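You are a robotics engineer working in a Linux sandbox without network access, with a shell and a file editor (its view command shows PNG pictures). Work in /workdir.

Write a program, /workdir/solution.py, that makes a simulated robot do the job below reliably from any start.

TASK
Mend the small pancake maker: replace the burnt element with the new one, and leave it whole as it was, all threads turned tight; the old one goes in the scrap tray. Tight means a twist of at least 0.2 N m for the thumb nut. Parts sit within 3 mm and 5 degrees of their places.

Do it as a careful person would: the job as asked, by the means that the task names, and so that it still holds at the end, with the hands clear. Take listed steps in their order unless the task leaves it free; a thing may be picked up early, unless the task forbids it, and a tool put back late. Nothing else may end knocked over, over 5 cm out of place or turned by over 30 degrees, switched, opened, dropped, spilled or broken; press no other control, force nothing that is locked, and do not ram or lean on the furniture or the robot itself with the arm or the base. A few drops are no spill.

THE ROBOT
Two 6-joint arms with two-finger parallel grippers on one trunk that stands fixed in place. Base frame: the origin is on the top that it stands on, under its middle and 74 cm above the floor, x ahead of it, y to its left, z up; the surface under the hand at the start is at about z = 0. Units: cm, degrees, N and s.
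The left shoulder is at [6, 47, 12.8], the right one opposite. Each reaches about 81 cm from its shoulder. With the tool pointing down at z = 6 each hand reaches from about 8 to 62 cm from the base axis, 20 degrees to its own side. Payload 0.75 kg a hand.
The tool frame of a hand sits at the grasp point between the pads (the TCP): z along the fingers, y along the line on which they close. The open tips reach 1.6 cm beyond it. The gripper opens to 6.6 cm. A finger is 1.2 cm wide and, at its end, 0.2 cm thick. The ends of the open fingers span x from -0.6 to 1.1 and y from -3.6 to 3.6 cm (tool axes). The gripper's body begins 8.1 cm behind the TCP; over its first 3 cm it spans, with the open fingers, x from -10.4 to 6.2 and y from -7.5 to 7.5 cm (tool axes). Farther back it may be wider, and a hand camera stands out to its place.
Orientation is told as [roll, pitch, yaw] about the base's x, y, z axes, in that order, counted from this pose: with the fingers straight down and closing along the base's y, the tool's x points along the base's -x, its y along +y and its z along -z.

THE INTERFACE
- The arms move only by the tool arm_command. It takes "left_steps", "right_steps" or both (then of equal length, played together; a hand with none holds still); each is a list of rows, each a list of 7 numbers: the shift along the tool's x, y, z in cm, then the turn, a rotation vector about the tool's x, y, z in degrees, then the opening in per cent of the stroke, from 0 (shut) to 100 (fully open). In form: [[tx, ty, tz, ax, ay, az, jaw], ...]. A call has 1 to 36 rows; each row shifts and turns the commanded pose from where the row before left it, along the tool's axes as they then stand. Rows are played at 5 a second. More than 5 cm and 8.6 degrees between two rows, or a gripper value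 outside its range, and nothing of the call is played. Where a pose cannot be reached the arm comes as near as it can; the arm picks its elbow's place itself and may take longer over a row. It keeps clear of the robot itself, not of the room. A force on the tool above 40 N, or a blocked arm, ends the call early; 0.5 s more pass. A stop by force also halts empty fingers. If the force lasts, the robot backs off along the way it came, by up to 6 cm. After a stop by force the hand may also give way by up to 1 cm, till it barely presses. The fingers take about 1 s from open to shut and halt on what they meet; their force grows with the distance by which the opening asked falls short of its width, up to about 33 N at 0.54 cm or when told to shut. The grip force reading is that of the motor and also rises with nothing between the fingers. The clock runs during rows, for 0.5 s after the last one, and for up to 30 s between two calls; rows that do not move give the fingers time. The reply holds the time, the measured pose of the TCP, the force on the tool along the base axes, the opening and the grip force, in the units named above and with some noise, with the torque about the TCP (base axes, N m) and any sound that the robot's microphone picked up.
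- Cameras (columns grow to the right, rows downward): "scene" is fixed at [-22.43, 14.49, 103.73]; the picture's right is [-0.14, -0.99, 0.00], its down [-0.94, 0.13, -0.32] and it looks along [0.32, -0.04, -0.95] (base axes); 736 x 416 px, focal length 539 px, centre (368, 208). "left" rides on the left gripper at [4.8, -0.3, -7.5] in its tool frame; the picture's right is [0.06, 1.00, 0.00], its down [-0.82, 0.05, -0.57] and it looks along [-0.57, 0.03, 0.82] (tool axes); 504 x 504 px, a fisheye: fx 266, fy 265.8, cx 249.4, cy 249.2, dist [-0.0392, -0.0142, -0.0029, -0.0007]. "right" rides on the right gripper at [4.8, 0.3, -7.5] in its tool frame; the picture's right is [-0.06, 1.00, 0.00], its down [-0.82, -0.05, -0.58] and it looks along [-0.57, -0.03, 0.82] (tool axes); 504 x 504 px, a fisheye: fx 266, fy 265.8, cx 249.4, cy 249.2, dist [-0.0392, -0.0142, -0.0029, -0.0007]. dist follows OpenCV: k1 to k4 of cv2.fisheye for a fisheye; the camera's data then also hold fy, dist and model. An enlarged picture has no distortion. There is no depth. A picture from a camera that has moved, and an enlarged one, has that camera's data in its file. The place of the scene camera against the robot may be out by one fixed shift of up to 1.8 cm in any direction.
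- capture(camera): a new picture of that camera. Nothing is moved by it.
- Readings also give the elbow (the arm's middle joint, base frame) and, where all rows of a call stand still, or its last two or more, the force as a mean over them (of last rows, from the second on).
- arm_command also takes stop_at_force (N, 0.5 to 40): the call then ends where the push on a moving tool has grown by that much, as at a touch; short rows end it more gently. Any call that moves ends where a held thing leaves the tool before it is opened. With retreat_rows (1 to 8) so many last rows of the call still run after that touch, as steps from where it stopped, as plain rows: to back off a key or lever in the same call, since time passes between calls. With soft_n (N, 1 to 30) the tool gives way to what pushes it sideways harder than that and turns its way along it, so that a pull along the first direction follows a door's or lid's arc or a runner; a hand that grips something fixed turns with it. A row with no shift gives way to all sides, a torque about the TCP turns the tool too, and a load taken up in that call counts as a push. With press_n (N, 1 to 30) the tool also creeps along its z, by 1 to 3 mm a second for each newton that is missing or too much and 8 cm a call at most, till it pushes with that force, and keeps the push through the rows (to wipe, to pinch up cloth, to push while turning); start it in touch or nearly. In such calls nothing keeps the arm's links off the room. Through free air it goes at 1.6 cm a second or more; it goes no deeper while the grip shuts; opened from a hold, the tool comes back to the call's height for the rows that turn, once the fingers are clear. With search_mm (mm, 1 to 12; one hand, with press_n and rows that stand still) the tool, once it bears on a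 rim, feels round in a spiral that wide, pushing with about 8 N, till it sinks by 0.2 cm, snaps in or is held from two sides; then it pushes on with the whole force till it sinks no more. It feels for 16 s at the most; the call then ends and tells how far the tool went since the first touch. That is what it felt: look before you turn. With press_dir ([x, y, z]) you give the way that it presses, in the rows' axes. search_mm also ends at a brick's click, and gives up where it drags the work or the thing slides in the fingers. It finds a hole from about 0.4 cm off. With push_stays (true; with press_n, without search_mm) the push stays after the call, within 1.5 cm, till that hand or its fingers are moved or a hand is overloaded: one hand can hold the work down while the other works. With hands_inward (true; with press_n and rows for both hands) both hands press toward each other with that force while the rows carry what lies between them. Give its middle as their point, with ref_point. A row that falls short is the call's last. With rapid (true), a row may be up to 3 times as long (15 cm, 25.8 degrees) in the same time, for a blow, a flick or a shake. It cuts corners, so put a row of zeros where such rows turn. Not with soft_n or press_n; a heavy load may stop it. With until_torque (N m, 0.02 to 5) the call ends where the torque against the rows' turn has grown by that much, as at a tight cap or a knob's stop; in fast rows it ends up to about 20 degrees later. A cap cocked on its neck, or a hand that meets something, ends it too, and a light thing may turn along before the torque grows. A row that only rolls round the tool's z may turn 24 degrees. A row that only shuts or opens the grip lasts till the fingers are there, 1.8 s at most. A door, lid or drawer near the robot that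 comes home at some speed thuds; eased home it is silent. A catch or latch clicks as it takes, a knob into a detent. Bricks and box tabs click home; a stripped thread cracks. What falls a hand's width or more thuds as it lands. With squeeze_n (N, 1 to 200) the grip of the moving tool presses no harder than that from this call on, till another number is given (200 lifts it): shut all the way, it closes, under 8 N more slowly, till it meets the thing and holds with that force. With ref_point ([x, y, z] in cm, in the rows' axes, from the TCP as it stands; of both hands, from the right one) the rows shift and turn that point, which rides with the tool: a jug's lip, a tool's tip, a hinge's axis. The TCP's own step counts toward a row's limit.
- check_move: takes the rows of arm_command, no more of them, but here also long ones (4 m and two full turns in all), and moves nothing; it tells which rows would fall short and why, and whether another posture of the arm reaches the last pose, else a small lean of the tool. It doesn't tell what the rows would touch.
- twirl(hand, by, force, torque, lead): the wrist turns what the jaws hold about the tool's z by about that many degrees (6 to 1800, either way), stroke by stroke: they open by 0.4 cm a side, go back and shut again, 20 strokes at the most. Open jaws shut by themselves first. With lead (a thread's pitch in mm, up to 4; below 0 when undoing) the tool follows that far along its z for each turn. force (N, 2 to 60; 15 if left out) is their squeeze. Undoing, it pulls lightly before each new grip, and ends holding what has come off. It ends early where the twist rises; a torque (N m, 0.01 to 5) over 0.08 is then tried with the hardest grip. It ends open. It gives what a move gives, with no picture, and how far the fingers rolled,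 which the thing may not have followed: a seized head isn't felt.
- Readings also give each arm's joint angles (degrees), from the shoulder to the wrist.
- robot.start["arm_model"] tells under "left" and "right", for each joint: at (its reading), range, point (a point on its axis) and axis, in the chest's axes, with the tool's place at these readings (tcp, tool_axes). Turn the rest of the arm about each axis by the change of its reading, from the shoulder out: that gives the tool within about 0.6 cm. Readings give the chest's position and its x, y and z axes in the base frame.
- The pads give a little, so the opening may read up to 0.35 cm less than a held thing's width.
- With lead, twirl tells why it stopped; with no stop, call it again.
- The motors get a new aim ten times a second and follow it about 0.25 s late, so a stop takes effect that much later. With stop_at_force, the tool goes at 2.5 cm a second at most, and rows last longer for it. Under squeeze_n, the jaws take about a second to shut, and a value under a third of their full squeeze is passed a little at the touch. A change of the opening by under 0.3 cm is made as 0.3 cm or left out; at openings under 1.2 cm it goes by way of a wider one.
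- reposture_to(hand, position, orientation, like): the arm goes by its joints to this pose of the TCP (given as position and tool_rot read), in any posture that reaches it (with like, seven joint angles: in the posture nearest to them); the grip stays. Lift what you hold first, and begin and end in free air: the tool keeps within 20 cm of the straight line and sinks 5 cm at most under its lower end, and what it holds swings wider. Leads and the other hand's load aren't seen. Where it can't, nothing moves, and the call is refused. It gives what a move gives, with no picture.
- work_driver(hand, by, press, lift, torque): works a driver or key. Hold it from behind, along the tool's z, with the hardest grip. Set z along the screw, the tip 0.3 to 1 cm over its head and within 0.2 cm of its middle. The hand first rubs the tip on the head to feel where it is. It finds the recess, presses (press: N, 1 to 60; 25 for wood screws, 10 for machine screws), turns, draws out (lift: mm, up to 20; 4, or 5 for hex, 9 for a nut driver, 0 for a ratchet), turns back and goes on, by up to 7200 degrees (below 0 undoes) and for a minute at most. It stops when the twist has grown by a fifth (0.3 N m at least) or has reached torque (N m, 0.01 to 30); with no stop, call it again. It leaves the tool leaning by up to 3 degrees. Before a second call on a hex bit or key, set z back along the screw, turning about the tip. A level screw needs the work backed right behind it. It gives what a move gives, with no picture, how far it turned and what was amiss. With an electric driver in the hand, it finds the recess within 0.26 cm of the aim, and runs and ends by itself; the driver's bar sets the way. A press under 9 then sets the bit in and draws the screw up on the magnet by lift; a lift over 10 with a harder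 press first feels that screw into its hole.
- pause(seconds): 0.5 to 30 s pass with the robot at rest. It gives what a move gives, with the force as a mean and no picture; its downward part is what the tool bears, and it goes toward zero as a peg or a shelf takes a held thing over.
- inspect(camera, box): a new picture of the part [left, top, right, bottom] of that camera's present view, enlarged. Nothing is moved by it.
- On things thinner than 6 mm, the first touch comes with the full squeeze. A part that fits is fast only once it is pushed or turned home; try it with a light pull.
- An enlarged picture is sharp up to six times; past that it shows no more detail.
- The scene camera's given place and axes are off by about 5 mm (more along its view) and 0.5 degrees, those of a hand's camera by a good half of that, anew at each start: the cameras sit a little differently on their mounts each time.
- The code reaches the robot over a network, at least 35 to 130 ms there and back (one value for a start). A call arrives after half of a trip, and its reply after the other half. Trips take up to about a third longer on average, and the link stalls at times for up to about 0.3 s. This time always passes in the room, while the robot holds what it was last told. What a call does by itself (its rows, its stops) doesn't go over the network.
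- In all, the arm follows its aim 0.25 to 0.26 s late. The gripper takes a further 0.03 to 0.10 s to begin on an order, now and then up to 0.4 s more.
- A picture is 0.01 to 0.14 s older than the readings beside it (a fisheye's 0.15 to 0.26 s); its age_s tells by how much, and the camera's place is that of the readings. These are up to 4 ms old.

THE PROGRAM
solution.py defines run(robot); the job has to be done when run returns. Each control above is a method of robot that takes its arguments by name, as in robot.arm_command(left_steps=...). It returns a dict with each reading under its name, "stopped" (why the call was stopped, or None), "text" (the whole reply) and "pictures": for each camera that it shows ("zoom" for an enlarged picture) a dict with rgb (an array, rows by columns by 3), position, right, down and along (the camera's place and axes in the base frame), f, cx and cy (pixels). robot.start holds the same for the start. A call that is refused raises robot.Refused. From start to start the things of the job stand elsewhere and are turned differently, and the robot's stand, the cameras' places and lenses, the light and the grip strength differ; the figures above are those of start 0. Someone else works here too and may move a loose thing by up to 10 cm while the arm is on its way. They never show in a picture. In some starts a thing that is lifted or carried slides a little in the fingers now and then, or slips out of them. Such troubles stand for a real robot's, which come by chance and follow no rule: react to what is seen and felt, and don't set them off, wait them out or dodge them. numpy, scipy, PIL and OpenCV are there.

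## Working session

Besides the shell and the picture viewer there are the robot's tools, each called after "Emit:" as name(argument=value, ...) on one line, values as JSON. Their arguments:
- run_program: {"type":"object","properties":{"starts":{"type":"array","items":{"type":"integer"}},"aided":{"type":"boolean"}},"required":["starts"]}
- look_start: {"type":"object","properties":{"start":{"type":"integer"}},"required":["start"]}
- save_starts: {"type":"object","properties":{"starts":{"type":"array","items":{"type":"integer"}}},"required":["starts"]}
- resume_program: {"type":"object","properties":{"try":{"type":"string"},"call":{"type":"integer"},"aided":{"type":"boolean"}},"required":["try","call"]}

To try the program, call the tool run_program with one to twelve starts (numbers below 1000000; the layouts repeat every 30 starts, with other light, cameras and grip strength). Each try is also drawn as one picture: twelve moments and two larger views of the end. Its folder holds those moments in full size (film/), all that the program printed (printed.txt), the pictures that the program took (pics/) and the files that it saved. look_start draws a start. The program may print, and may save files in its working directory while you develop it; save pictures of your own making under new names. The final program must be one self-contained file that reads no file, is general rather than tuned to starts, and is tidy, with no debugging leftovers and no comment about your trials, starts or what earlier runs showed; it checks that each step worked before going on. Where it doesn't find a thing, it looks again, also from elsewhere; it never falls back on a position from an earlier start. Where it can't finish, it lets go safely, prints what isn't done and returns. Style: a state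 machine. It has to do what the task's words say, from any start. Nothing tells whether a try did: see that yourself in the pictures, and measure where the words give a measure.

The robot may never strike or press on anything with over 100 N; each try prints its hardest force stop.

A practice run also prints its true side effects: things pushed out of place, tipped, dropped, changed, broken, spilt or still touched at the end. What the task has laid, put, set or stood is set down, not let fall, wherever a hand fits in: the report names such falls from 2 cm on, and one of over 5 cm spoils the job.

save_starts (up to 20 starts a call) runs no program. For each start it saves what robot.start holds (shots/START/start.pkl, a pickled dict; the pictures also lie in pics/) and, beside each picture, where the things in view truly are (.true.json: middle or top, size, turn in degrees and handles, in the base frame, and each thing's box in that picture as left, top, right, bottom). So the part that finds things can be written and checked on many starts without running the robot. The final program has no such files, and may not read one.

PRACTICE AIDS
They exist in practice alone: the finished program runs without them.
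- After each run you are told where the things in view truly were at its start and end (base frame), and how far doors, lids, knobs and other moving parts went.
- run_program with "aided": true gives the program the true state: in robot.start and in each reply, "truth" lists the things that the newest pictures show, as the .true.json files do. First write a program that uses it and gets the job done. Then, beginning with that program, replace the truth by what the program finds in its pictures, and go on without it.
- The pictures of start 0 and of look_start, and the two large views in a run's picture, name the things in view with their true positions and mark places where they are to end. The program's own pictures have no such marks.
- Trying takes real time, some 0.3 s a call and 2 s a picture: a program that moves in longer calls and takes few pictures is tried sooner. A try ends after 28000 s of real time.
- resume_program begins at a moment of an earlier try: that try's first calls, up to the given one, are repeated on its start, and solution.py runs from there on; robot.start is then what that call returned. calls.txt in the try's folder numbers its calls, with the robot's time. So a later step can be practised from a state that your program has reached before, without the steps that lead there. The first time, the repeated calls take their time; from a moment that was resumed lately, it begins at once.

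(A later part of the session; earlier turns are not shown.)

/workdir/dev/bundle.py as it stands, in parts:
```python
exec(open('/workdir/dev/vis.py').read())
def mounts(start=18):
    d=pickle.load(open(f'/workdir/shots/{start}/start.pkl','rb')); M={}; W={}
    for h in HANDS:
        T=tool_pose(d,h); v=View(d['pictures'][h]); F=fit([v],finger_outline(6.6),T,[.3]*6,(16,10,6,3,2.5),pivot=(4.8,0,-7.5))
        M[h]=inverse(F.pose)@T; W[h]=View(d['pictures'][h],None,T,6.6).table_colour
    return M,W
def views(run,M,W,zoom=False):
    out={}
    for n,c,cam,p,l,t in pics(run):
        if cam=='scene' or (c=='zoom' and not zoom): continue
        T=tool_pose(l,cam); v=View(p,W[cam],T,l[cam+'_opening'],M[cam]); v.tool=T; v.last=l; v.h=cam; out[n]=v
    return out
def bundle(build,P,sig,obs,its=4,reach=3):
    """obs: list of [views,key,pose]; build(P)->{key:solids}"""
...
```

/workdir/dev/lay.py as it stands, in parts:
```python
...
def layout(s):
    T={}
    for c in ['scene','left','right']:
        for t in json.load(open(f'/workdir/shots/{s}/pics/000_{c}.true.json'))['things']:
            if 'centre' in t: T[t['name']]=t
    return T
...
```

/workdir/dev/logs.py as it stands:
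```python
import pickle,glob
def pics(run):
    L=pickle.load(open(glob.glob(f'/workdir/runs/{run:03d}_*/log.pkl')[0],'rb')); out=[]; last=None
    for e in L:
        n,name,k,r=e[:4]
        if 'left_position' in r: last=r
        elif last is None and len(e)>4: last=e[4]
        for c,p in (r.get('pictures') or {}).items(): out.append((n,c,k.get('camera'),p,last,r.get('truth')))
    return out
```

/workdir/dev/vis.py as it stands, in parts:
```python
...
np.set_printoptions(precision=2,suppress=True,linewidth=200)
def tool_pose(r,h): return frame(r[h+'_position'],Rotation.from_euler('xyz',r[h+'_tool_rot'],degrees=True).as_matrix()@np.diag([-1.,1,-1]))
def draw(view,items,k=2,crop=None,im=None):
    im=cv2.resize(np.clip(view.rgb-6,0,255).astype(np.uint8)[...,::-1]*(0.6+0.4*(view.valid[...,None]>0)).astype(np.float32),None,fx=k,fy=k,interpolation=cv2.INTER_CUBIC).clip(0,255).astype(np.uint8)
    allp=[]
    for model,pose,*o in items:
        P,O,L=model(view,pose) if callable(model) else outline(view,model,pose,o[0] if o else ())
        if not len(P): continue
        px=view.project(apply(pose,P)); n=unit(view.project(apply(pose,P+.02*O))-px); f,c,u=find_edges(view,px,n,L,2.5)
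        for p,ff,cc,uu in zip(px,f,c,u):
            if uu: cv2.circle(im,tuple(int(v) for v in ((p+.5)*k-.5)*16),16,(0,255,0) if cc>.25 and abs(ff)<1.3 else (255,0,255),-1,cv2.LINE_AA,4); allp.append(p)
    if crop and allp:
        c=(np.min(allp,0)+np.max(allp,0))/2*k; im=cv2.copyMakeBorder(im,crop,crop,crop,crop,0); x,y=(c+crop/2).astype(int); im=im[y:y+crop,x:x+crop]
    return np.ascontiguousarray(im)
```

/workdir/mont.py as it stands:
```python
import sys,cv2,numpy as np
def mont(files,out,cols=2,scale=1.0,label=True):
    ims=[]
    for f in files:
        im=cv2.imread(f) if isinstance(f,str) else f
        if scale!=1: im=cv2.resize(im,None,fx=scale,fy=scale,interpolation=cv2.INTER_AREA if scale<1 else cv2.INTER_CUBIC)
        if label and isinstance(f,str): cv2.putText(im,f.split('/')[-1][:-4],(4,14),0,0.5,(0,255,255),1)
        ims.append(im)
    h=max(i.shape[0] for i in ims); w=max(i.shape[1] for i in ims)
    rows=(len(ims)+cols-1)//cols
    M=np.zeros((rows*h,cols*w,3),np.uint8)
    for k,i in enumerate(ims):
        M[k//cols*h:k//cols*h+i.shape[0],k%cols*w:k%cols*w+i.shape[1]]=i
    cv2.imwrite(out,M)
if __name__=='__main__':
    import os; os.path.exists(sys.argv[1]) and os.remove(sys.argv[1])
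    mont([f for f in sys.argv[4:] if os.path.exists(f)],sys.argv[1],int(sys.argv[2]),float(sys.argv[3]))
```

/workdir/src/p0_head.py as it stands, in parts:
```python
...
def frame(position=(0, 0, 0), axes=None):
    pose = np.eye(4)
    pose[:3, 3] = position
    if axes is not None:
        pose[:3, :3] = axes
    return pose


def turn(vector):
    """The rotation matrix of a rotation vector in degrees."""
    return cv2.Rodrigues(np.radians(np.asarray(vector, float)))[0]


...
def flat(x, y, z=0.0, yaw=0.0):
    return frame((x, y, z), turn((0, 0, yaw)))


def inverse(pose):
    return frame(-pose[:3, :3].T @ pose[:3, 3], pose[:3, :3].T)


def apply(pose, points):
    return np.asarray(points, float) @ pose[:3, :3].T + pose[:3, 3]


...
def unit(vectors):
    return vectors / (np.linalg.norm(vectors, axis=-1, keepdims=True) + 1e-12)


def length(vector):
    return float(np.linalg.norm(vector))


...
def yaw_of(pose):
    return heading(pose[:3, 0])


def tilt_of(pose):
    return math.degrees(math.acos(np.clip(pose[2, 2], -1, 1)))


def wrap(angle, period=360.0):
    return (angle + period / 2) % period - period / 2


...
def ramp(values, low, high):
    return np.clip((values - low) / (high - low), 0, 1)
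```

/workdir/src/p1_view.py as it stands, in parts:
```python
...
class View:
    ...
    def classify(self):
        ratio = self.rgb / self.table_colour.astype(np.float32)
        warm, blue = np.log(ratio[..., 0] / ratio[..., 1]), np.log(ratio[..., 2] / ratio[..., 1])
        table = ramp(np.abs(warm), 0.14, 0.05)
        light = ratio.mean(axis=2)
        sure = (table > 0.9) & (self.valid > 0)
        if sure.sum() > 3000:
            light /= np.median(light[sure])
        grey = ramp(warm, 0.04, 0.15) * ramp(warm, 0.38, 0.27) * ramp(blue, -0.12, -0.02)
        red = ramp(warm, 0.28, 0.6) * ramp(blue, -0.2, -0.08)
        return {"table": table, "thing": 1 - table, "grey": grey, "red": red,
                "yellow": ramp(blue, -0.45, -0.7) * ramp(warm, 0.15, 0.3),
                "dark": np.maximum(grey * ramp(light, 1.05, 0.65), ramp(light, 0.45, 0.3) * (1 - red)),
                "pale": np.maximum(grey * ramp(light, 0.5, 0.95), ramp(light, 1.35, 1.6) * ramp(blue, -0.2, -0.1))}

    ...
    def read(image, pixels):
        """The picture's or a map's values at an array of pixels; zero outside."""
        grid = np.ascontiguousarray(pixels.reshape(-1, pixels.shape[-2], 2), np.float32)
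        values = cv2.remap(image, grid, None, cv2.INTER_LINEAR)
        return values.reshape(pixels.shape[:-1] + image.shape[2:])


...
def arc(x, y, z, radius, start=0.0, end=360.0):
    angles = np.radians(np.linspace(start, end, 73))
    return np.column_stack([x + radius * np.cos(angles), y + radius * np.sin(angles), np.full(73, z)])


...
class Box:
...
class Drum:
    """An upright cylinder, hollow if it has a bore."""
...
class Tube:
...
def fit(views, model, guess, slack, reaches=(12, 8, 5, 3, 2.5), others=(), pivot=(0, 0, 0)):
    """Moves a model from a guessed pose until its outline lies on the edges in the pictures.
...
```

View /workdir/pics/m.png

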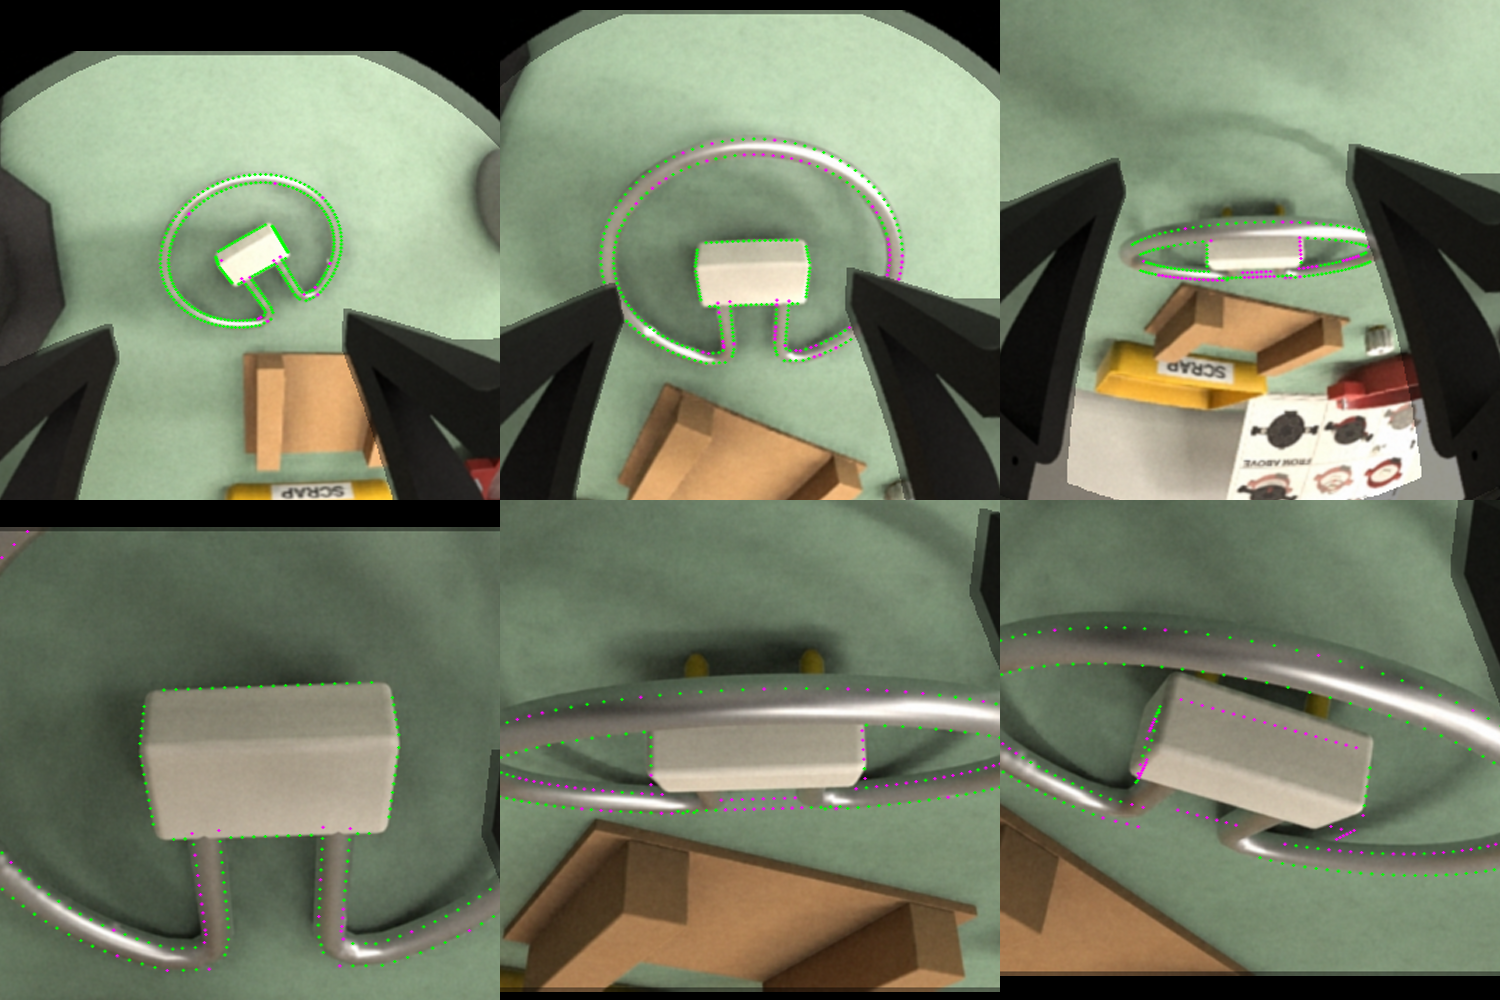

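```bash
cd /workdir; python3 - <<'E'
s=open('src/p1_view.py').read()
s=s.replace('''                "yellow":''','''                "brown": ramp(warm, 0.19, 0.27) * ramp(warm, 0.5, 0.4) * ramp(light, 1.1, 0.8),
                "yellow":''')
open('src/p1_view.py','w').write(s)
E
cat > /tmp/f5.py <<'E'
exec(open('/workdir/dev/bundle.py').read())
M,W=mounts()
BASE=[Drum('red',0,0,8.6,(1.35,4.47),7.78)]+[Box('red',0,s*10,(3,3.3),(2.8,4.47),.05) for s in(1,-1)]+[Box('dark',-8.9,0,(1.4,6),(1.45,3.9),.3),Drum('',0,0,7.78,(0,1.35)),Box('',0,0,(2.8,4.6),(1.35,2.7))]+[Drum('grey',0,s*10.4,.3,(4.47,5.8),step=.3) for s in(1,-1)]
def build(P):
    g=type('g',(),P); out={}
    for key,tl,bl,r in(('new','grey','grey',g.rn),('old','dark','brown',g.r)):
        ring=arc(g.cx,0,g.z,g.R,g.a,360-g.a)
        def leg(s): return np.array([[g.bx+g.bw/2,s*g.ly,g.zl],[g.x1,s*g.ly,g.z],[g.x2,s*g.ly2,g.z]])
        out[key]=[Tube(tl,np.r_[leg(1),ring,leg(-1)[::-1]],r,.3),Box(bl,g.bx,0,(g.bw,g.bl),(g.b0,g.b1),g.bf,.2)]
    out['inst']=out['old']+BASE
    return out
P=dict(z=4.,zl=3.8,R=5.8,a=22,x1=4.8,ly=1.2,x2=5.4,ly2=1.5,bx=0,cx=0,bw=2.2,bl=4.2,b0=2.7,b1=4.2,bf=.2,r=.3,rn=.25)
if __name__=='__main__':
    B=build(P); obs=[]
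    for run in(12,13):
      for n,v in views(run,M,W).items():
        if run==13 and n>5: break
        F=fit([v],BASE,flat(27.2,10.8,-.5,-2),[1.5,1.5,1,4,4,4],(25,18,12,8,5,3,2.5)); print(run,n,F.share,F.count,v.tool[:3,3])
        if F.share>.7 and F.count>60 and v.last['left_opening']>5: obs.append([[v],'inst',F.pose])
    v=obs[-1][0][0]; r=v.rgb/v.table_colour
    for x,y in((250,225),(250,197),(250,175)): c=r[y-2:y+3,x-2:x+3].mean((0,1)); print(np.log(c[0]/c[1]),np.log(c[2]/c[1]),c.mean())
    sig={k:.4 for k in P}; sig.update(a=5,bf=.1,b0=.03)
    P=bundle(build,P,sig,obs,4,6); P=bundle(build,P,sig,obs,3); B=build(P); pickle.dump(P,open('/tmp/b3.pkl','wb'))
    mont([draw(o[0][0],[(B['old'],o[2],[(BASE,o[2])])],1.7,500) for o in obs[-6:]],'/workdir/pics/m.png',3)
E
rm pics/m.png; time python3 /tmp/f5.py
```

```text
12 6 0.6056338028169014 86 [15.04 32.96 10.  ]
12 14 0.7956989247311828 148 [14.88 33.18 11.92]
12 17 0.9183673469387755 315 [26.47 10.39 19.54]
12 19 0.8461538461538461 242 [26.37 10.44 11.86]
12 21 0.7102803738317757 152 [26.46 10.57  7.05]
12 24 0.848605577689243 213 [26.35 20.89 10.05]
12 27 0.8646616541353384 230 [26.32 20.81 10.01]
12 30 0.7582417582417582 207 [26.46 14.51 10.03]
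12 33 0.6994818652849741 135 [20.49 10.44  8.89]
12 36 0.9117647058823529 217 [26.39 10.6   9.97]
12 39 0.8127340823970037 217 [26.49 10.34  9.94]
12 42 0.7866108786610879 188 [26.19 10.72  9.91]
12 45 0.8262548262548263 214 [26.48 10.46  8.92]
13 5 0.7435897435897436 116 [26.34 10.5   4.44]
0.29996243 -0.057482697 0.5768736
0.25043747 0.022585772 0.5887929
0.17159133 0.08015883 0.8077297
0 0.553 0.724
1 0.766 0.413
2 0.785 0.248
3 0.786 0.232
{'z': (4.07, 0.01), 'zl': (4.06, 0.03), 'R': (5.59, 0.01), 'a': (25.24, 0.08), 'x1': (4.64, 0.04), 'ly': (1.2, 0.01), 'x2': (5.09, 0.01), 'ly2': (1.74, 0.04), 'bx': (-0.01, 0.01), 'cx': (0.0, 0.0), 'bw': (2.2, 0.01), 'bl': (4.21, 0.01), 'b0': (2.74, 0.02), 'b1': (4.44, 0.02), 'bf': (0.28, 0.02), 'r': (0.34, 0.0), 'rn': (0.25, 0.4)}
[0.75 0.75 0.77 0.82 0.79 0.76 0.87 0.78 0.8  0.78 0.76]
0 0.783 0.198
1 0.784 0.197
2 0.784 0.193
{'z': (4.08, 0.01), 'zl': (4.07, 0.03), 'R': (5.59, 0.0), 'a': (25.76, 0.85), 'x1': (4.64, 0.04), 'ly': (1.2, 0.01), 'x2': (5.09, 0.02), 'ly2': (1.75, 0.04), 'bx': (-0.01, 0.01), 'cx': (0.0, 0.0), 'bw': (2.2, 0.01), 'bl': (4.22, 0.01), 'b0': (2.76, 0.02), 'b1': (4.45, 0.02), 'bf': (0.29, 0.01), 'r': (0.34, 0.0), 'rn': (0.25, 0.4)}
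[0.76 0.76 0.77 0.82 0.79 0.75 0.87 0.78 0.81 0.78 0.74]
real	0m36.947s
user	1m10.536s
sys	0m0.459s
```

View /workdir/pics/m.png

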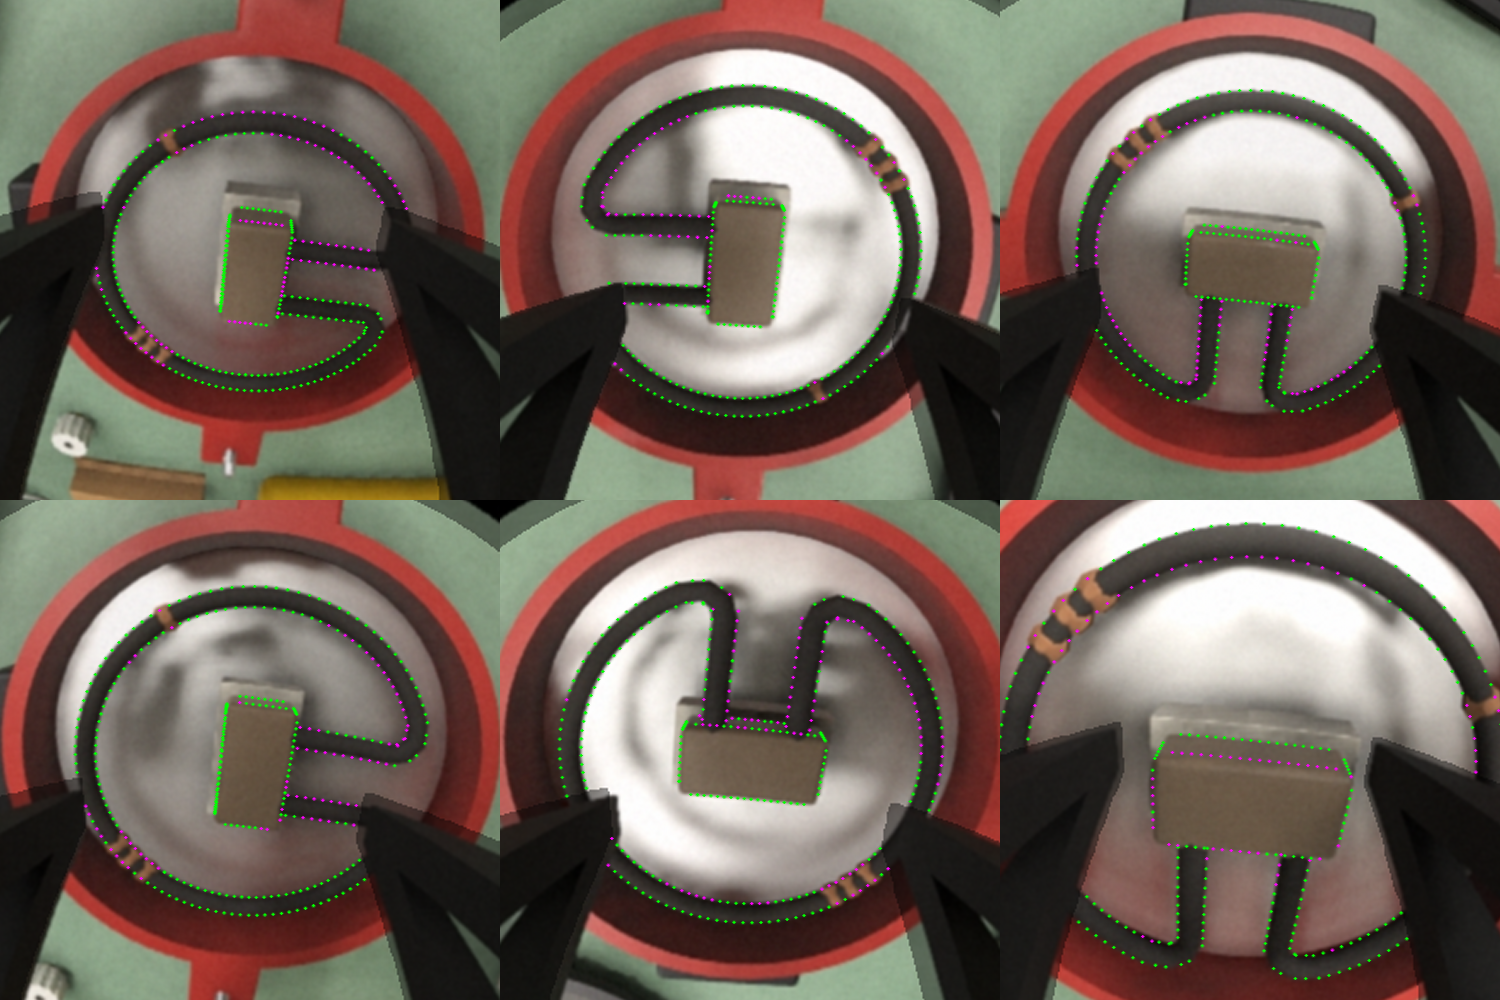

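```bash
cd /workdir; cat > src/p1_view.py <<'E'


# ---------------------------------------------------------------- pictures

# One finger's outline as its camera sees it, in the tool's axes with the jaws shut: back edge, tip, inner edge.
FINGER = np.array([[1.54, 1.33, -1.5], [0.92, -0.06, 1.6], [-0.09, -0.06, 1.6], [-1.36, 0.23, -2.5]])
FINGER_SHADOW = np.array([[2.0, 12, -1.5], [-9, 12, -6], [-9, -4, -6], [-3.2, -4, -6.5], [-2.6, 0.4, -6]])

GRID_STEP = 0.5
GRID = np.stack(np.meshgrid(np.arange(-25, 65, GRID_STEP), np.arange(-60, 60, GRID_STEP), indexing="ij"), axis=-1)


def camera_pose(shot):
    left, _, right = np.linalg.svd(np.column_stack([shot["right"], shot["down"], shot["along"]]))
    return frame(shot["position"], left @ right)


class View:
    """One hand camera picture, with its lens, its place and maps of what each pixel looks like."""

    def __init__(self, shot, pose, table_colour=None):
        self.pose = pose
        self.focal = np.array([shot["f"], shot.get("fy", shot["f"])])
        self.centre = np.array([shot["cx"], shot["cy"]])
        self.lens = shot["dist"] if shot.get("model") == "fisheye" else None
        self.rgb = cv2.GaussianBlur(shot["rgb"].astype(np.float32), (0, 0), 0.7) + 6
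        self.valid = np.ones(self.rgb.shape[:2], np.uint8)
        if self.lens is not None:
            rows, cols = np.indices(self.valid.shape)
            self.valid[np.hypot(cols - self.centre[0], rows - self.centre[1]) > 0.98 * shot["f"]] = 0
        self.valid[:3] = self.valid[-3:] = self.valid[:, :3] = self.valid[:, -3:] = 0
        self.table_colour = self.commonest_green() if table_colour is None else table_colour
        self.maps = self.classify()

    def commonest_green(self):
        """The table's colour, which serves as the white balance."""
        rgb = self.rgb[self.valid > 0][::5]
        rgb = rgb[(rgb[:, 1] > 70) & (rgb.max(axis=1) < 245)]
        chroma = np.log(rgb[:, [0, 2]] / rgb[:, [1]])
        green = (chroma.sum(axis=1) < -0.2) & (chroma[:, 0] < 0.12) & (chroma[:, 1] > -0.5)
        near = np.abs(chroma - np.median(chroma[green], axis=0)).max(axis=1) < 0.06
        return np.median(rgb[near], axis=0)

    def classify(self):
        ratio = self.rgb / self.table_colour.astype(np.float32)
        warm, blue = np.log(ratio[..., 0] / ratio[..., 1]), np.log(ratio[..., 2] / ratio[..., 1])
        light = ratio.mean(axis=2)
        table = ramp(np.abs(warm), 0.14, 0.05) * ramp(light, 0.3, 0.45)
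        sure = (table > 0.9) & (self.valid > 0)
        if sure.sum() > 3000:
            light /= np.median(light[sure])
        grey = ramp(warm, 0.04, 0.15) * ramp(warm, 0.38, 0.27) * ramp(blue, -0.12, -0.02)
        red = ramp(warm, 0.28, 0.6) * ramp(blue, -0.2, -0.08)
        dark = np.maximum(grey * ramp(light, 1.1, 0.7), ramp(light, 0.45, 0.3) * (1 - red))
        return {"table": table, "grey": grey, "red": red, "dark": dark * (1 - 0.4 * ramp(light, 0.35, 0.7)),
                "brown": ramp(warm, 0.19, 0.27) * ramp(warm, 0.5, 0.4) * ramp(blue, -0.22, -0.14) * ramp(light, 1.1, 0.8),
                "yellow": ramp(blue, -0.45, -0.7) * ramp(warm, 0.15, 0.3),
                "pale": np.maximum(grey * ramp(light, 0.5, 0.95), ramp(light, 1.35, 1.6) * ramp(blue, -0.2, -0.1))}

    def blank_gripper(self, tool, opening):
        hidden = np.zeros_like(self.valid)
        corners = np.r_[FINGER[::-1], FINGER_SHADOW, FINGER[-1:]] + [0, opening / 2, 0]
        for side in (1, -1):
            border = apply(tool, along_path(corners * [1, side, 1], 0.15)[0])
            cv2.fillPoly(hidden, [self.project(border).round().astype(np.int32)], 1)
        self.valid[cv2.dilate(hidden, np.ones((5, 5), np.uint8)) > 0] = 0

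    def project(self, points):
        points = apply(inverse(self.pose), points)
        if self.lens is None:
            return points[..., :2] / np.maximum(points[..., 2:], 1e-3) * self.focal + self.centre
        radius = np.hypot(points[..., 0], points[..., 1]) + 1e-9
        angle = np.minimum(np.arctan2(radius, points[..., 2]), 1.5)
        bent = angle * (1 + sum(k * angle ** (2 * i + 2) for i, k in enumerate(self.lens)))
        return points[..., :2] * (bent / radius)[..., None] * self.focal + self.centre

    @staticmethod
    def read(image, pixels):
        """The picture's or a map's values at an array of pixels; zero outside."""
        grid = np.ascontiguousarray(pixels.reshape(-1, pixels.shape[-2], 2), np.float32)
        values = cv2.remap(image, grid, None, cv2.INTER_LINEAR)
        return values.reshape(pixels.shape[:-1] + image.shape[2:])

    def from_above(self, look, height):
        """A map laid on the table's grid at some height, and which cells are in good view."""
        points = np.dstack([GRID, np.full(GRID.shape[:2], height)])
        pixels = self.project(points)
        steep = unit(self.pose[:3, 3] - points)[..., 2] > 0.4
        return self.read(self.maps[look], pixels), (self.read(self.valid, pixels) > 0) & steep


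# ---------------------------------------------------------------- solids, of which the models are made

def along_path(corners, step):
    """Evenly spread points on a path of straight pieces, and the path's direction at each."""
    corners = np.asarray(corners, float)
    ends = np.r_[0, np.cumsum(np.linalg.norm(np.diff(corners, axis=0), axis=1))]
    count = max(1, round(ends[-1] / step))
    places = (np.arange(count) + 0.5) * ends[-1] / count
    points = np.column_stack([np.interp(places, ends, corners[:, i]) for i in range(3)])
    return points, unit(np.diff(corners, axis=0))[np.searchsorted(ends, places) - 1]


def arc(x, y, z, radius, start=0.0, end=360.0):
    angles = np.radians(np.linspace(start, end, 73))
    return np.column_stack([x + radius * np.cos(angles), y + radius * np.sin(angles), np.full(73, z)])


def slab(eye, rays, low, high):
    """Where rays enter and leave the space between two values, axis by axis."""
    rays = np.where(np.abs(rays) < 1e-9, 1e-9, rays)
    first, second = (low - eye) / rays, (high - eye) / rays
    return np.minimum(first, second), np.maximum(first, second)


class Box:
    def __init__(self, look, x, y, size, heights, fillet=0.0, step=0.35):
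        self.look, self.fillet = look, fillet
        self.low = np.array([x - size[0] / 2, y - size[1] / 2, heights[0]]) + fillet
        self.high = np.array([x + size[0] / 2, y + size[1] / 2, heights[1]]) - fillet
        ends = np.array([self.low, self.high])
        corners = [(i, j, k) for i in (0, 1) for j in (0, 1) for k in (0, 1)]
        self.lines = [along_path([ends[a, (0, 1, 2)], ends[b, (0, 1, 2)]], step) for a in corners for b in corners
                      if a < b and np.abs(np.subtract(a, b)).sum() == 1]

    def edges(self, eye):
        return self.lines

    def hit(self, eye, rays, core):
        inset = 0.01 if core else -self.fillet
        enter, leave = slab(eye, rays, self.low + inset, self.high - inset)
        enter, leave = enter.max(axis=1), leave.min(axis=1)
        return np.where((enter < leave) & (enter > 0), enter, np.inf)


class Drum:
    """An upright cylinder, hollow if it has a bore."""

    def __init__(self, look, x, y, radius, heights, bore=0.0, step=0.5):
        self.look, self.fillet, self.step = look, 0.0, step
        self.middle, self.radius, self.heights, self.bore = np.array([x, y]), radius, heights, bore
        self.lines = [along_path(arc(x, y, z, r), min(step, r / 2)) for z in heights for r in (radius, bore) if r]

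    def edges(self, eye):
        toward = eye[:2] - self.middle
        spread = math.acos(min(1.0, self.radius / (length(toward) + 1e-9)))
        angles = math.atan2(toward[1], toward[0]) + np.array([-spread, spread])
        feet = self.middle + self.radius * np.column_stack([np.cos(angles), np.sin(angles)])
        return self.lines + [along_path([[*foot, z] for z in self.heights], self.step) for foot in feet]

    def within(self, eye, rays, radius):
        offset = eye[:2] - self.middle
        square = (rays[:, :2] ** 2).sum(axis=1) + 1e-12
        middle = -(rays[:, :2] @ offset) / square
        reach = middle ** 2 - (offset @ offset - radius ** 2) / square
        half = np.sign(reach) * np.sqrt(np.abs(reach))
        return middle - half, middle + half

    def hit(self, eye, rays, core):
        top, bottom = slab(eye[2], rays[:, 2], self.heights[0] + 0.01, self.heights[1] - 0.01)
        enter, leave = self.within(eye, rays, self.radius - 0.015)
        enter, leave = np.maximum(enter, top), np.minimum(leave, bottom)
        if self.bore:
            near, far = self.within(eye, rays, self.bore + 0.015)
            enter = np.where((near < enter) & (enter < far), far, enter)
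        return np.where((enter < leave) & (enter > 0), enter, np.inf)


class Tube:
    def __init__(self, look, path, radius, step=0.4):
        self.look, self.fillet = look, radius
        self.lines = [along_path(path, step)]

    def edges(self, eye):
        return self.lines

    def hit(self, eye, rays, core):
        offsets = self.lines[0][0] - eye
        depth = rays @ offsets.T
        inside = (offsets ** 2).sum(axis=1) - depth ** 2 < (1.2 * self.fillet) ** 2
        return np.where(inside, depth + 2 * self.fillet * core, np.inf).min(axis=1)


def first_hit(bodies, eye, rays, core=False):
    """How far each ray gets, and the look of what it meets; bodies are pairs of solids and a pose."""
    depths, looks = [np.full(len(rays), 1e6)], [""]
    for solids, pose in bodies:
        local_eye, local_rays = apply(inverse(pose), eye), rays @ pose[:3, :3]
        depths += [solid.hit(local_eye, local_rays, core) for solid in solids]
        looks += [solid.look for solid in solids]
    return np.min(depths, axis=0), np.array(looks)[np.argmin(depths, axis=0)]


class Part:
    """A rigid thing made of solids; those without a look only hide what is behind them.

    blob (look, radius, point) is the patch by which it is spotted, rests are the ways it may lie.
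    """

    def __init__(self, name, solids, middle, blob=None, rests=(np.eye(4),), slack=(2, 2, 0.4, 1, 1, 6), least=40):
        self.name, self.solids, self.middle = name, solids, np.array(middle, float)
        self.blob, self.rests, self.slack, self.least = blob, rests, slack, least

    def outline(self, eye, others=()):
        """The edges seen from a point: places, outward directions and looks, all in the part's own axes."""
        pieces = [(*line, solid) for solid in self.solids if solid.look for line in solid.edges(eye)]
        points, tangents = (np.vstack([piece[i] for piece in pieces] * 2) for i in (0, 1))
        looks = np.array([piece[2].look for piece in pieces for _ in piece[0]] * 2)
        fillets = np.array([piece[2].fillet for piece in pieces for _ in piece[0]] * 2)[:, None]
        tangents[len(points) // 2:] *= -1
        outward = unit(np.cross(tangents, points - eye))
        distance = np.linalg.norm(points - eye, axis=1)
        bodies = [(self.solids, np.eye(4)), *others]
        margin = 0.008 * distance[:, None]
        seen = first_hit(bodies, eye, unit(points - eye), core=True)[0] > distance - 0.05
        seen &= first_hit(bodies, eye, unit(points - 0.5 * margin * outward - eye))[1] == looks
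        depth, beyond = first_hit(bodies, eye, unit(points + (1.42 * fillets + margin) * outward - eye))
        seen &= (beyond != looks) & (depth > distance - 1.0)
        return (points + fillets * outward)[seen], outward[seen], looks[seen]


class OpenFingers:
    """The outline of both open fingers, in the tool's axes."""
    middle, slack, least = np.array([4.8, 0, -7.5]), (0.3,) * 6, 30

    def __init__(self, opening):
        self.paths = [along_path((FINGER + [0, opening / 2, 0]) * [1, side, 1], 0.2) for side in (1, -1)]

    def outline(self, eye, others=()):
        points = np.vstack([path for path, _ in self.paths])
        tangents = np.vstack([self.paths[0][1], -self.paths[1][1]])
        return points, unit(np.cross(points - eye, tangents)), np.array(["dark"] * len(points))


# ---------------------------------------------------------------- finding parts in pictures

WIDE, NEAR, CLOSE = (24, 16, 11, 7, 4, 2.5), (12, 8, 5, 3, 2.5), (6, 4, 2.5)


def find_edges(view, pixels, normals, looks, reach):
    """For each point the offset along its normal at which its look ends, and how clearly it does."""
    offsets = np.arange(-reach - 2, reach + 2.1, 0.5)
    lines = pixels[:, None] + offsets[:, None] * normals[:, None]
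    share = np.zeros(lines.shape[:2], np.float32)
    for look in set(looks):
        share[looks == look] = view.read(view.maps[look], lines[looks == look])
    colours = view.read(view.rgb, lines)
    usable = view.read(view.valid, lines) > 0
    slope = np.linalg.norm(colours[:, 5:-3] - colours[:, 3:-5], axis=2)
    drop = np.maximum(share[:, :-8] - share[:, 8:], 0) * usable[:, :-8] * usable[:, 8:]
    score = drop * np.sqrt(slope) * (1 - 0.5 * (offsets[4:-4] / reach) ** 2)
    best = np.clip(score.argmax(axis=1), 2, score.shape[1] - 3)
    rows = np.arange(len(best))[:, None]
    window = best[:, None] + np.arange(-2, 3)
    weights = slope[rows, window] ** 3 + 1e-6
    found = (offsets[4:-4][window] * weights).sum(axis=1) / weights.sum(axis=1)
    return found, drop[rows[:, 0], best], usable[:, len(offsets) // 2]


class Fit:
    """A fitted pose, with the share and the number of outline points matched and the pose's uncertainty."""

    def __init__(self, part, pose, share=0.0, count=0, information=None):
        self.pose, self.share, self.count, self.information = pose, share, count, information
        self.good = share > 0.55 and count >= part.least
        self.merit = share * share * count


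def fit(views, part, guess, reaches=NEAR, slack=None, others=()):
    """Moves a part from a guessed pose until its outline lies on the edges in the pictures.

    slack holds how far the guess may be off: three shifts and three turns in the part's own axes.
    """
    slack, change = np.asarray(part.slack if slack is None else slack, float), np.zeros(6)
    pivot = frame(part.middle)

    def posed(values):
        return guess @ pivot @ frame(values[:3], turn(values[3:])) @ inverse(pivot)

    def misses(values):
        at = posed(values)
        return np.concatenate([((v.project(apply(at, p)) - q) * n).sum(axis=1) for v, p, q, n, _ in matches])

    for reach in reaches:
        matches, in_view, pose = [], 0, posed(change)
        around = [(other.solids, inverse(pose) @ place) for other, place in others]
        for view in views:
            points, outward, looks = part.outline(apply(inverse(pose), view.pose[:3, 3]), around)
            if len(points):
                pixels = view.project(apply(pose, points))
                normals = unit(view.project(apply(pose, points + 0.02 * outward)) - pixels)
                found, clarity, usable = find_edges(view, pixels, normals, looks, reach)
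                clear = clarity > 0.2
                in_view += usable.sum()
                matches.append((view, points[clear], (pixels + found[:, None] * normals)[clear], normals[clear],
                                ramp(clarity[clear], 0, 0.6)))
        if sum(len(match[1]) for match in matches) < 8:
            return Fit(part, pose)
        clarity = np.concatenate([match[4] for match in matches])
        miss = misses(change)
        slopes = np.column_stack([(misses(change + 0.01 * axis) - miss) / 0.01 for axis in np.eye(6)])
        step = np.zeros(6)
        for scale in np.geomspace(reach, max(0.8, reach / 5), 6):
            weights = clarity / (1 + ((miss + slopes @ step) / scale) ** 2) ** 2 / max(1.5, reach / 2) ** 2
            information = slopes.T @ (weights[:, None] * slopes) + np.diag(slack ** -2)
            step = -np.linalg.solve(information, slopes.T @ (weights * miss) + change / slack ** 2)
        change = change + step
    count = int((np.abs(miss + slopes @ step) < 1.5).sum())
    return Fit(part, posed(change), count / in_view, count, information)


def blobs(view, look, radius, height, region, most=4):
    """The middles of the patches of a look and a size that stand out from their surroundings."""
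    values, seen = view.from_above(look, height)
    span = int(1.6 * radius / GRID_STEP) + 4
    distance = np.hypot(*np.mgrid[-span:span + 1, -span:span + 1]) * GRID_STEP
    means = []
    for mask in (distance <= radius, (distance > 1.2 * radius + 0.8) & (distance <= 1.5 * radius + 1.8)):
        kernel = (mask / mask.sum()).astype(np.float32)
        cover = cv2.filter2D(seen.astype(np.float32), -1, kernel)
        means.append(cv2.filter2D(values * seen, -1, kernel) / np.maximum(cover, 0.6))
    contrast, middles = (means[0] - means[1]) * region, []
    while len(middles) < most and contrast.max() > 0.2:
        middles.append(GRID[np.unravel_index(contrast.argmax(), contrast.shape)])
        contrast[np.linalg.norm(GRID - middles[-1], axis=2) < radius + 2] = 0
    return middles


def search(view, part, region=True):
    """Looks for a part anywhere in a region of the table; gives the best fit, or None."""
    look, radius, height = part.blob
    points, outward, looks = part.outline(part.middle + 40 * UP)
    probes = np.stack([points - 0.3 * outward, points + 0.8 * outward])[:, ::2]
    maps = {name: cv2.GaussianBlur(view.maps[name] * view.valid, (0, 0), 2.0) for name in set(looks)}
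    nudges = [(0, 0), (0.5, 0), (-0.5, 0), (0, 0.5), (0, -0.5)]
    fits = []
    for middle in blobs(view, look, radius, height, region):
        poses = np.array([flat(*(middle + nudge), 0, yaw) @ rest
                          for rest in part.rests for yaw in range(0, 360, 12) for nudge in nudges])
        pixels = view.project(np.einsum("nij,spj->nspi", poses[:, :3, :3], probes) + poses[:, None, None, :3, 3])
        score = np.zeros(len(poses))
        for name, image in maps.items():
            values = view.read(image, pixels[:, :, looks[::2] == name])
            score += (values[:, 0] - values[:, 1]).sum(axis=1)
        for _ in range(3):
            best = poses[score.argmax()]
            fits.append(fit([view], part, best, WIDE[1:]))
            score[np.einsum("nij,ij->n", poses[:, :3, :3], best[:3, :3]) > 2.8] = -np.inf
    return max((found for found in fits if found.good), key=lambda found: found.merit, default=None)
E
cat > src/p2_parts.py <<'E'


# ---------------------------------------------------------------- the parts
# Each is modelled where it sits in the whole maker: z from the table, studs along y, the front panel toward -x.

SIDE = {"left": 1, "right": -1}
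STUD_Y, STUD_TOP, RIM, PLATE_TOP = 10.4, 5.8, 4.48, 4.9
HANDLE_Y, HANDLE_BOTTOM = 14.4, 3.3
SOCKET_TOP, PIN_TIP, RING_Z = 2.7, 1.5, 4.07
NUT_HEIGHT, NUT_WIDTH, BLOCK_WIDTH, HANDLE_WIDTH = 2.2, 2.55, 4.2, 2.4
TRAY_FLOOR = 0.4

HOUSING = [Drum("red", 0, 0, 8.6, (1.35, RIM), bore=7.78), Drum("", 0, 0, 7.78, (0, 1.35)),
           Box("dark", -8.9, 0, (1.4, 6.0), (1.45, 3.9), 0.3), Box("dark", 8.8, 0, (0.9, 2.8), (0.8, 3.0), 0.1),
           *[Box("red", 0, side * 10.0, (3.0, 3.3), (2.8, RIM), 0.05) for side in (1, -1)]]
STUDS = [Drum("grey", 0, side * STUD_Y, 0.3, (RIM, STUD_TOP), step=0.3) for side in (1, -1)]
SOCKET = [Box("", 0, 0, (2.8, 4.6), (1.35, SOCKET_TOP)),
          *[Drum("dark", 0, side * 1.2, 0.29, (SOCKET_TOP - 0.3, SOCKET_TOP + 0.02)) for side in (1, -1)]]
LID = [Drum("dark", 0, 0, 8.6, (RIM, PLATE_TOP)), Box("dark", 0, 0, (2.8, 27.4), (RIM, PLATE_TOP)),
       *[Box("dark", 0, side * HANDLE_Y, (4.4, HANDLE_WIDTH), (HANDLE_BOTTOM, 5.13), 0.35) for side in (1, -1)]]


def knob(y, seat):
    top = seat + NUT_HEIGHT
    return [Drum("pale", 0, y, 1.24, (seat + 0.55, top), step=0.25), Drum("dark", 0, y, 0.31, (top - 0.3, top + 0.02))]


def lying(block_height, tip=(0, 0, 0)):
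    """An element's pose with the middle of its block at some height over the origin, tipped by a turn."""
    return frame((0, 0, block_height), turn(tip)) @ frame((0, 0, -3.6))


def element(name, tube_look, tube_radius, block_look, blob_look):
    leg = np.array([[1.1, 1.2, RING_Z], [4.64, 1.2, RING_Z], [5.09, 1.75, RING_Z]])
    path = np.r_[leg, arc(0, 0, RING_Z, 5.6, 25.5, 334.5), leg[::-1] * [1, -1, 1]]
    solids = [Tube(tube_look, path, tube_radius), Box(block_look, 0, 0, (2.2, BLOCK_WIDTH), (2.75, 4.42), 0.22, 0.2)]
    rests = [ON_ITS_PINS, lying(2.6)] + [lying(2.3, (angle * x, angle * y, 0)) for angle in (10, 20)
                                         for x, y in ((1, 0), (-1, 0), (0, 1), (0, -1))]
    return Part(name, solids, (0, 0, 3.6), (blob_look, 1.2, 2.6), rests, (2, 2, 1, 12, 12, 15), 70)


ON_ITS_PINS = lying(1.98, (0, 22, 0))
MAKER = Part("the maker", HOUSING + LID + knob(STUD_Y, PLATE_TOP) + knob(-STUD_Y, PLATE_TOP), (0, 0, RIM),
             ("dark", 8.0, PLATE_TOP), least=90)
LIDDED = Part("the maker", HOUSING + LID + STUDS, (0, 0, RIM), ("dark", 8.0, PLATE_TOP), least=60)
BASE = Part("the open maker", HOUSING + STUDS + SOCKET, (0, 0, RIM), ("grey", 7.0, 3.0), least=60)
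PLATE = Part("the plate", LID, (0, 0, RIM), ("dark", 8.0, 1.6), [frame((0, 0, -HANDLE_BOTTOM))], least=60)
NUT = Part("a thumb nut", knob(0, 0), (0, 0, 1.4), ("pale", 1.1, 1.8), slack=(2, 2, 0.3, 2, 2, 0.01), least=22)
OLD = element("the burnt element", "dark", 0.34, "brown", "brown")
NEW = element("the new element", "grey", 0.28, "grey", "pale")
TRAY = Part("the scrap tray", [Box("yellow", 0, 0, (15.8, 16.8), (0, 3.6), 0.5, 0.6)], (0, 0, 2), ("yellow", 7.5, 2.0))
E
python3 - <<'E'
s=open('/workdir/dev/vis.py').read()
s=s.replace("P,O,L=model(view,pose) if callable(model) else outline(view,model,pose,o[0] if o else ())","P,O,L=model.outline(apply(inverse(pose),view.pose[:3,3]),[(a.solids,inverse(pose)@b) for a,b in (o[0] if o else ())])").replace('cc>.25 and abs(ff)<1.3','cc>.2 and abs(ff)<1.5')
open('/workdir/dev/vis.py','w').write(s)
E
cat > /tmp/f6.py <<'E'
exec(open('/workdir/dev/vis.py').read())
from lay import layout
import time
ims=[]
for s in range(30):
    d=pickle.load(open(f'/workdir/shots/{s}/start.pkl','rb')); T=layout(s); out=f'{s:2d}'
    p=d['pictures']['right']; v=View(p,camera_pose(p)); v.blank_gripper(tool_pose(d,'right'),6.6)
    p=d['pictures']['scene']; w=View(p,camera_pose(p)); w.from_above=lambda look,h,w=w:(View.from_above(w,look,h)[0],np.ones(GRID.shape[:2],bool))
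    for view,part,n in((v,MAKER,'well plate'),(v,TRAY,'scrap tray'),(w,NEW,'new element')):
        if part is not NEW: part.slack=(2,2,1,4,4,6)
        t=time.time(); F=search(view,part); t=time.time()-t
        out+=' | '+(f'{F.share:.2f} {F.count:3d} {apply(F.pose,part.middle)[:2]-T[n]["centre"][:2]} yaw {wrap(yaw_of(F.pose)-90-T[n]["yaw"]):4.0f} tilt {tilt_of(F.pose):2.0f}/{T[n]["tilt"]}' if F else 'none')+f' {t:.1f}s'
        if part is TRAY and s in (0,11,28) and F: ims.append(draw(view,[(part,F.pose)],2,450))
    print(out)
mont(ims,'/workdir/pics/m.png',3)
E
rm pics/m.png; time python3 /tmp/f6.py
```

```text
 0 | 0.93 469 [ 1.06 -0.43] yaw    1 tilt  3/0 1.0s | 0.95  92 [ 2.12 -0.36] yaw    1 tilt  2/0 0.1s | 0.89  87 [-0.06  1.88] yaw    1 tilt  9/22 0.6s
 1 | 0.91 430 [ 1.49 -0.51] yaw   -3 tilt  2/0 0.8s | 0.98 116 [ 0.43 -0.92] yaw   -3 tilt  4/0 0.1s | 0.95  77 [0.61 1.01] yaw   -0 tilt  1/0 0.5s
 2 | 0.84 357 [-0.68 -0.07] yaw   -1 tilt  2/0 0.5s | 0.85  80 [-0.69 -0.24] yaw   -2 tilt  5/0 0.0s | 0.98  81 [-1.32 -0.77] yaw    2 tilt 24/22 0.5s
 3 | 0.92 453 [0.67 0.19] yaw   -1 tilt  1/0 0.3s | 0.94  92 [ 0.45 -0.16] yaw  179 tilt  1/0 0.1s | 0.98  94 [0.3  0.63] yaw    4 tilt 10/22 0.5s
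 4 | 0.94 456 [-2.4   0.49] yaw    3 tilt  2/0 0.5s | 0.83  98 [-1.1   1.21] yaw    2 tilt  3/0 0.1s | 1.00  96 [-0.65  0.88] yaw    0 tilt  8/22 0.5s
 5 | 0.91 402 [-1.96  0.97] yaw    1 tilt  5/0 0.7s | 0.87 106 [-1.92  1.43] yaw -180 tilt  2/0 0.0s | none 0.5s
 6 | 0.95 454 [ 0.41 -1.91] yaw   -3 tilt  2/0 0.3s | 0.79  91 [-0.97 -2.25] yaw  177 tilt  3/0 0.1s | 0.98 111 [ 0.3  -0.04] yaw   -1 tilt 20/17 0.5s
 7 | none 0.7s | 1.00 102 [-0.03  0.18] yaw -179 tilt  2/0 0.0s | 0.86  89 [-0.25  0.7 ] yaw   -2 tilt 17/0 0.5s
 8 | none 0.7s | 1.00 100 [-0.62 -0.43] yaw    2 tilt  1/0 0.0s | 0.89 109 [-1.11  0.35] yaw    5 tilt  3/0 0.5s
 9 | 0.86 270 [-2.47 -1.25] yaw    7 tilt  1/0 0.3s | 0.97 151 [1.06 0.41] yaw -173 tilt  2/0 0.1s | none 0.6s
10 | 0.83 373 [ 1.39 -1.13] yaw   -2 tilt  3/0 0.3s | 0.97 124 [ 0.87 -1.61] yaw  179 tilt  3/0 0.0s | none 0.5s
11 | none 0.3s | 1.00 102 [-1.02  1.24] yaw  175 tilt  2/0 0.1s | none 0.6s
12 | 0.87 295 [-1.87  1.  ] yaw    4 tilt  2/0 0.3s | 0.98  95 [0.45 1.83] yaw -177 tilt  2/0 0.1s | 0.98 216 [-0.46 -1.86] yaw   -0 tilt 23/22 0.6s
13 | 0.85 257 [0.16 0.38] yaw    1 tilt  3/0 0.3s | 1.00 126 [0.89 0.45] yaw -179 tilt  3/0 0.1s | none 0.6s
14 | 0.83 303 [ 1.79 -0.62] yaw   -1 tilt  4/0 0.3s | 0.97 117 [ 1.47 -1.01] yaw  179 tilt  4/0 0.1s | 0.84  85 [-0.53  0.11] yaw   -0 tilt 21/8 0.5s
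15 | 0.85 277 [0.28 0.4 ] yaw   -0 tilt  1/0 0.3s | 1.01 152 [0.45 0.29] yaw   -0 tilt  1/0 0.1s | 0.91  86 [0.76 0.89] yaw    2 tilt 16/8 0.5s
16 | 0.89 241 [ 0.42 -0.01] yaw   -1 tilt  0/0 0.5s | 0.89 112 [ 0.26 -0.18] yaw  179 tilt  0/0 0.1s | 0.89  85 [0.75 0.37] yaw   -0 tilt  6/20 0.7s
17 | 0.84 368 [ 2.38 -0.18] yaw   -4 tilt  2/0 1.0s | 0.95 121 [ 0.62 -1.03] yaw   -4 tilt  3/0 0.1s | 0.78  78 [-0.85  0.62] yaw   -3 tilt 19/0 0.5s
18 | 0.87 284 [1.34 0.18] yaw   -2 tilt  2/0 0.3s | 0.96 118 [ 0.45 -0.31] yaw   -2 tilt  1/0 0.0s | 1.00  90 [-0.23  0.07] yaw    5 tilt 18/22 0.5s
19 | none 0.3s | 0.97 131 [ 1.8  -1.52] yaw    4 tilt  5/0 0.1s | 0.96 100 [-0.25 -0.87] yaw   -6 tilt 11/0 0.5s
20 | none 0.3s | 0.98  98 [-0.47 -0.37] yaw -179 tilt  1/0 0.1s | 0.76  73 [12.84 14.38] yaw   15 tilt 23/7 0.5s
21 | 0.86 280 [ 0.3 -0.4] yaw    2 tilt  2/0 0.3s | 1.00 148 [ 1.72 -0.08] yaw -178 tilt  2/0 0.1s | 1.00  87 [-0.94 -0.24] yaw   -2 tilt 17/22 0.5s
22 | 0.80 253 [0.36 1.31] yaw   -0 tilt  3/0 0.3s | 1.00 126 [0.54 1.17] yaw  180 tilt  2/0 0.1s | 0.95  96 [1.68 1.13] yaw   -1 tilt 22/0 0.6s
23 | 0.86 324 [ 1.14 -0.31] yaw    1 tilt  3/0 0.3s | 1.00 150 [ 2.1  -0.23] yaw    1 tilt  4/0 0.1s | 0.99  94 [-1.15  1.25] yaw   -1 tilt 11/20 0.6s
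24 | 0.86 422 [ 1.26 -2.72] yaw   -1 tilt  4/0 0.3s | 0.96 113 [ 1.25 -3.  ] yaw   -2 tilt  6/0 0.1s | none 0.5s
25 | 0.80 360 [-0.79 -0.43] yaw   -2 tilt  3/0 1.0s | 0.97 147 [-1.89 -0.63] yaw  178 tilt  2/0 0.1s | 0.87  71 [-1.17  0.85] yaw    1 tilt  0/0 0.5s
26 | 0.83 247 [ 0.  -0.5] yaw   -0 tilt  1/0 0.5s | 0.96 120 [-0.22 -0.67] yaw   -0 tilt  1/0 0.1s | 0.97  97 [ 0.18 -0.23] yaw   -2 tilt 23/22 0.5s
27 | 0.82 255 [-0.91  0.55] yaw    1 tilt  1/0 0.5s | 0.97 122 [-0.28  0.6 ] yaw -179 tilt  1/0 0.1s | 0.86  81 [-0.18  2.15] yaw   -6 tilt 19/15 0.5s
28 | 0.88 302 [-0.2  -0.48] yaw    3 tilt  1/0 0.3s | 0.99 145 [1.55 0.22] yaw    3 tilt  3/0 0.1s | none 0.5s
29 | 0.86 260 [-0.17  1.19] yaw    1 tilt  3/0 0.3s | 0.99 125 [0.59 1.32] yaw -179 tilt  2/0 0.1s | 0.71  71 [-2.14  1.45] yaw  178 tilt 24/22 0.5s
real	0m34.413s
user	0m33.744s
sys	0m0.821s
```

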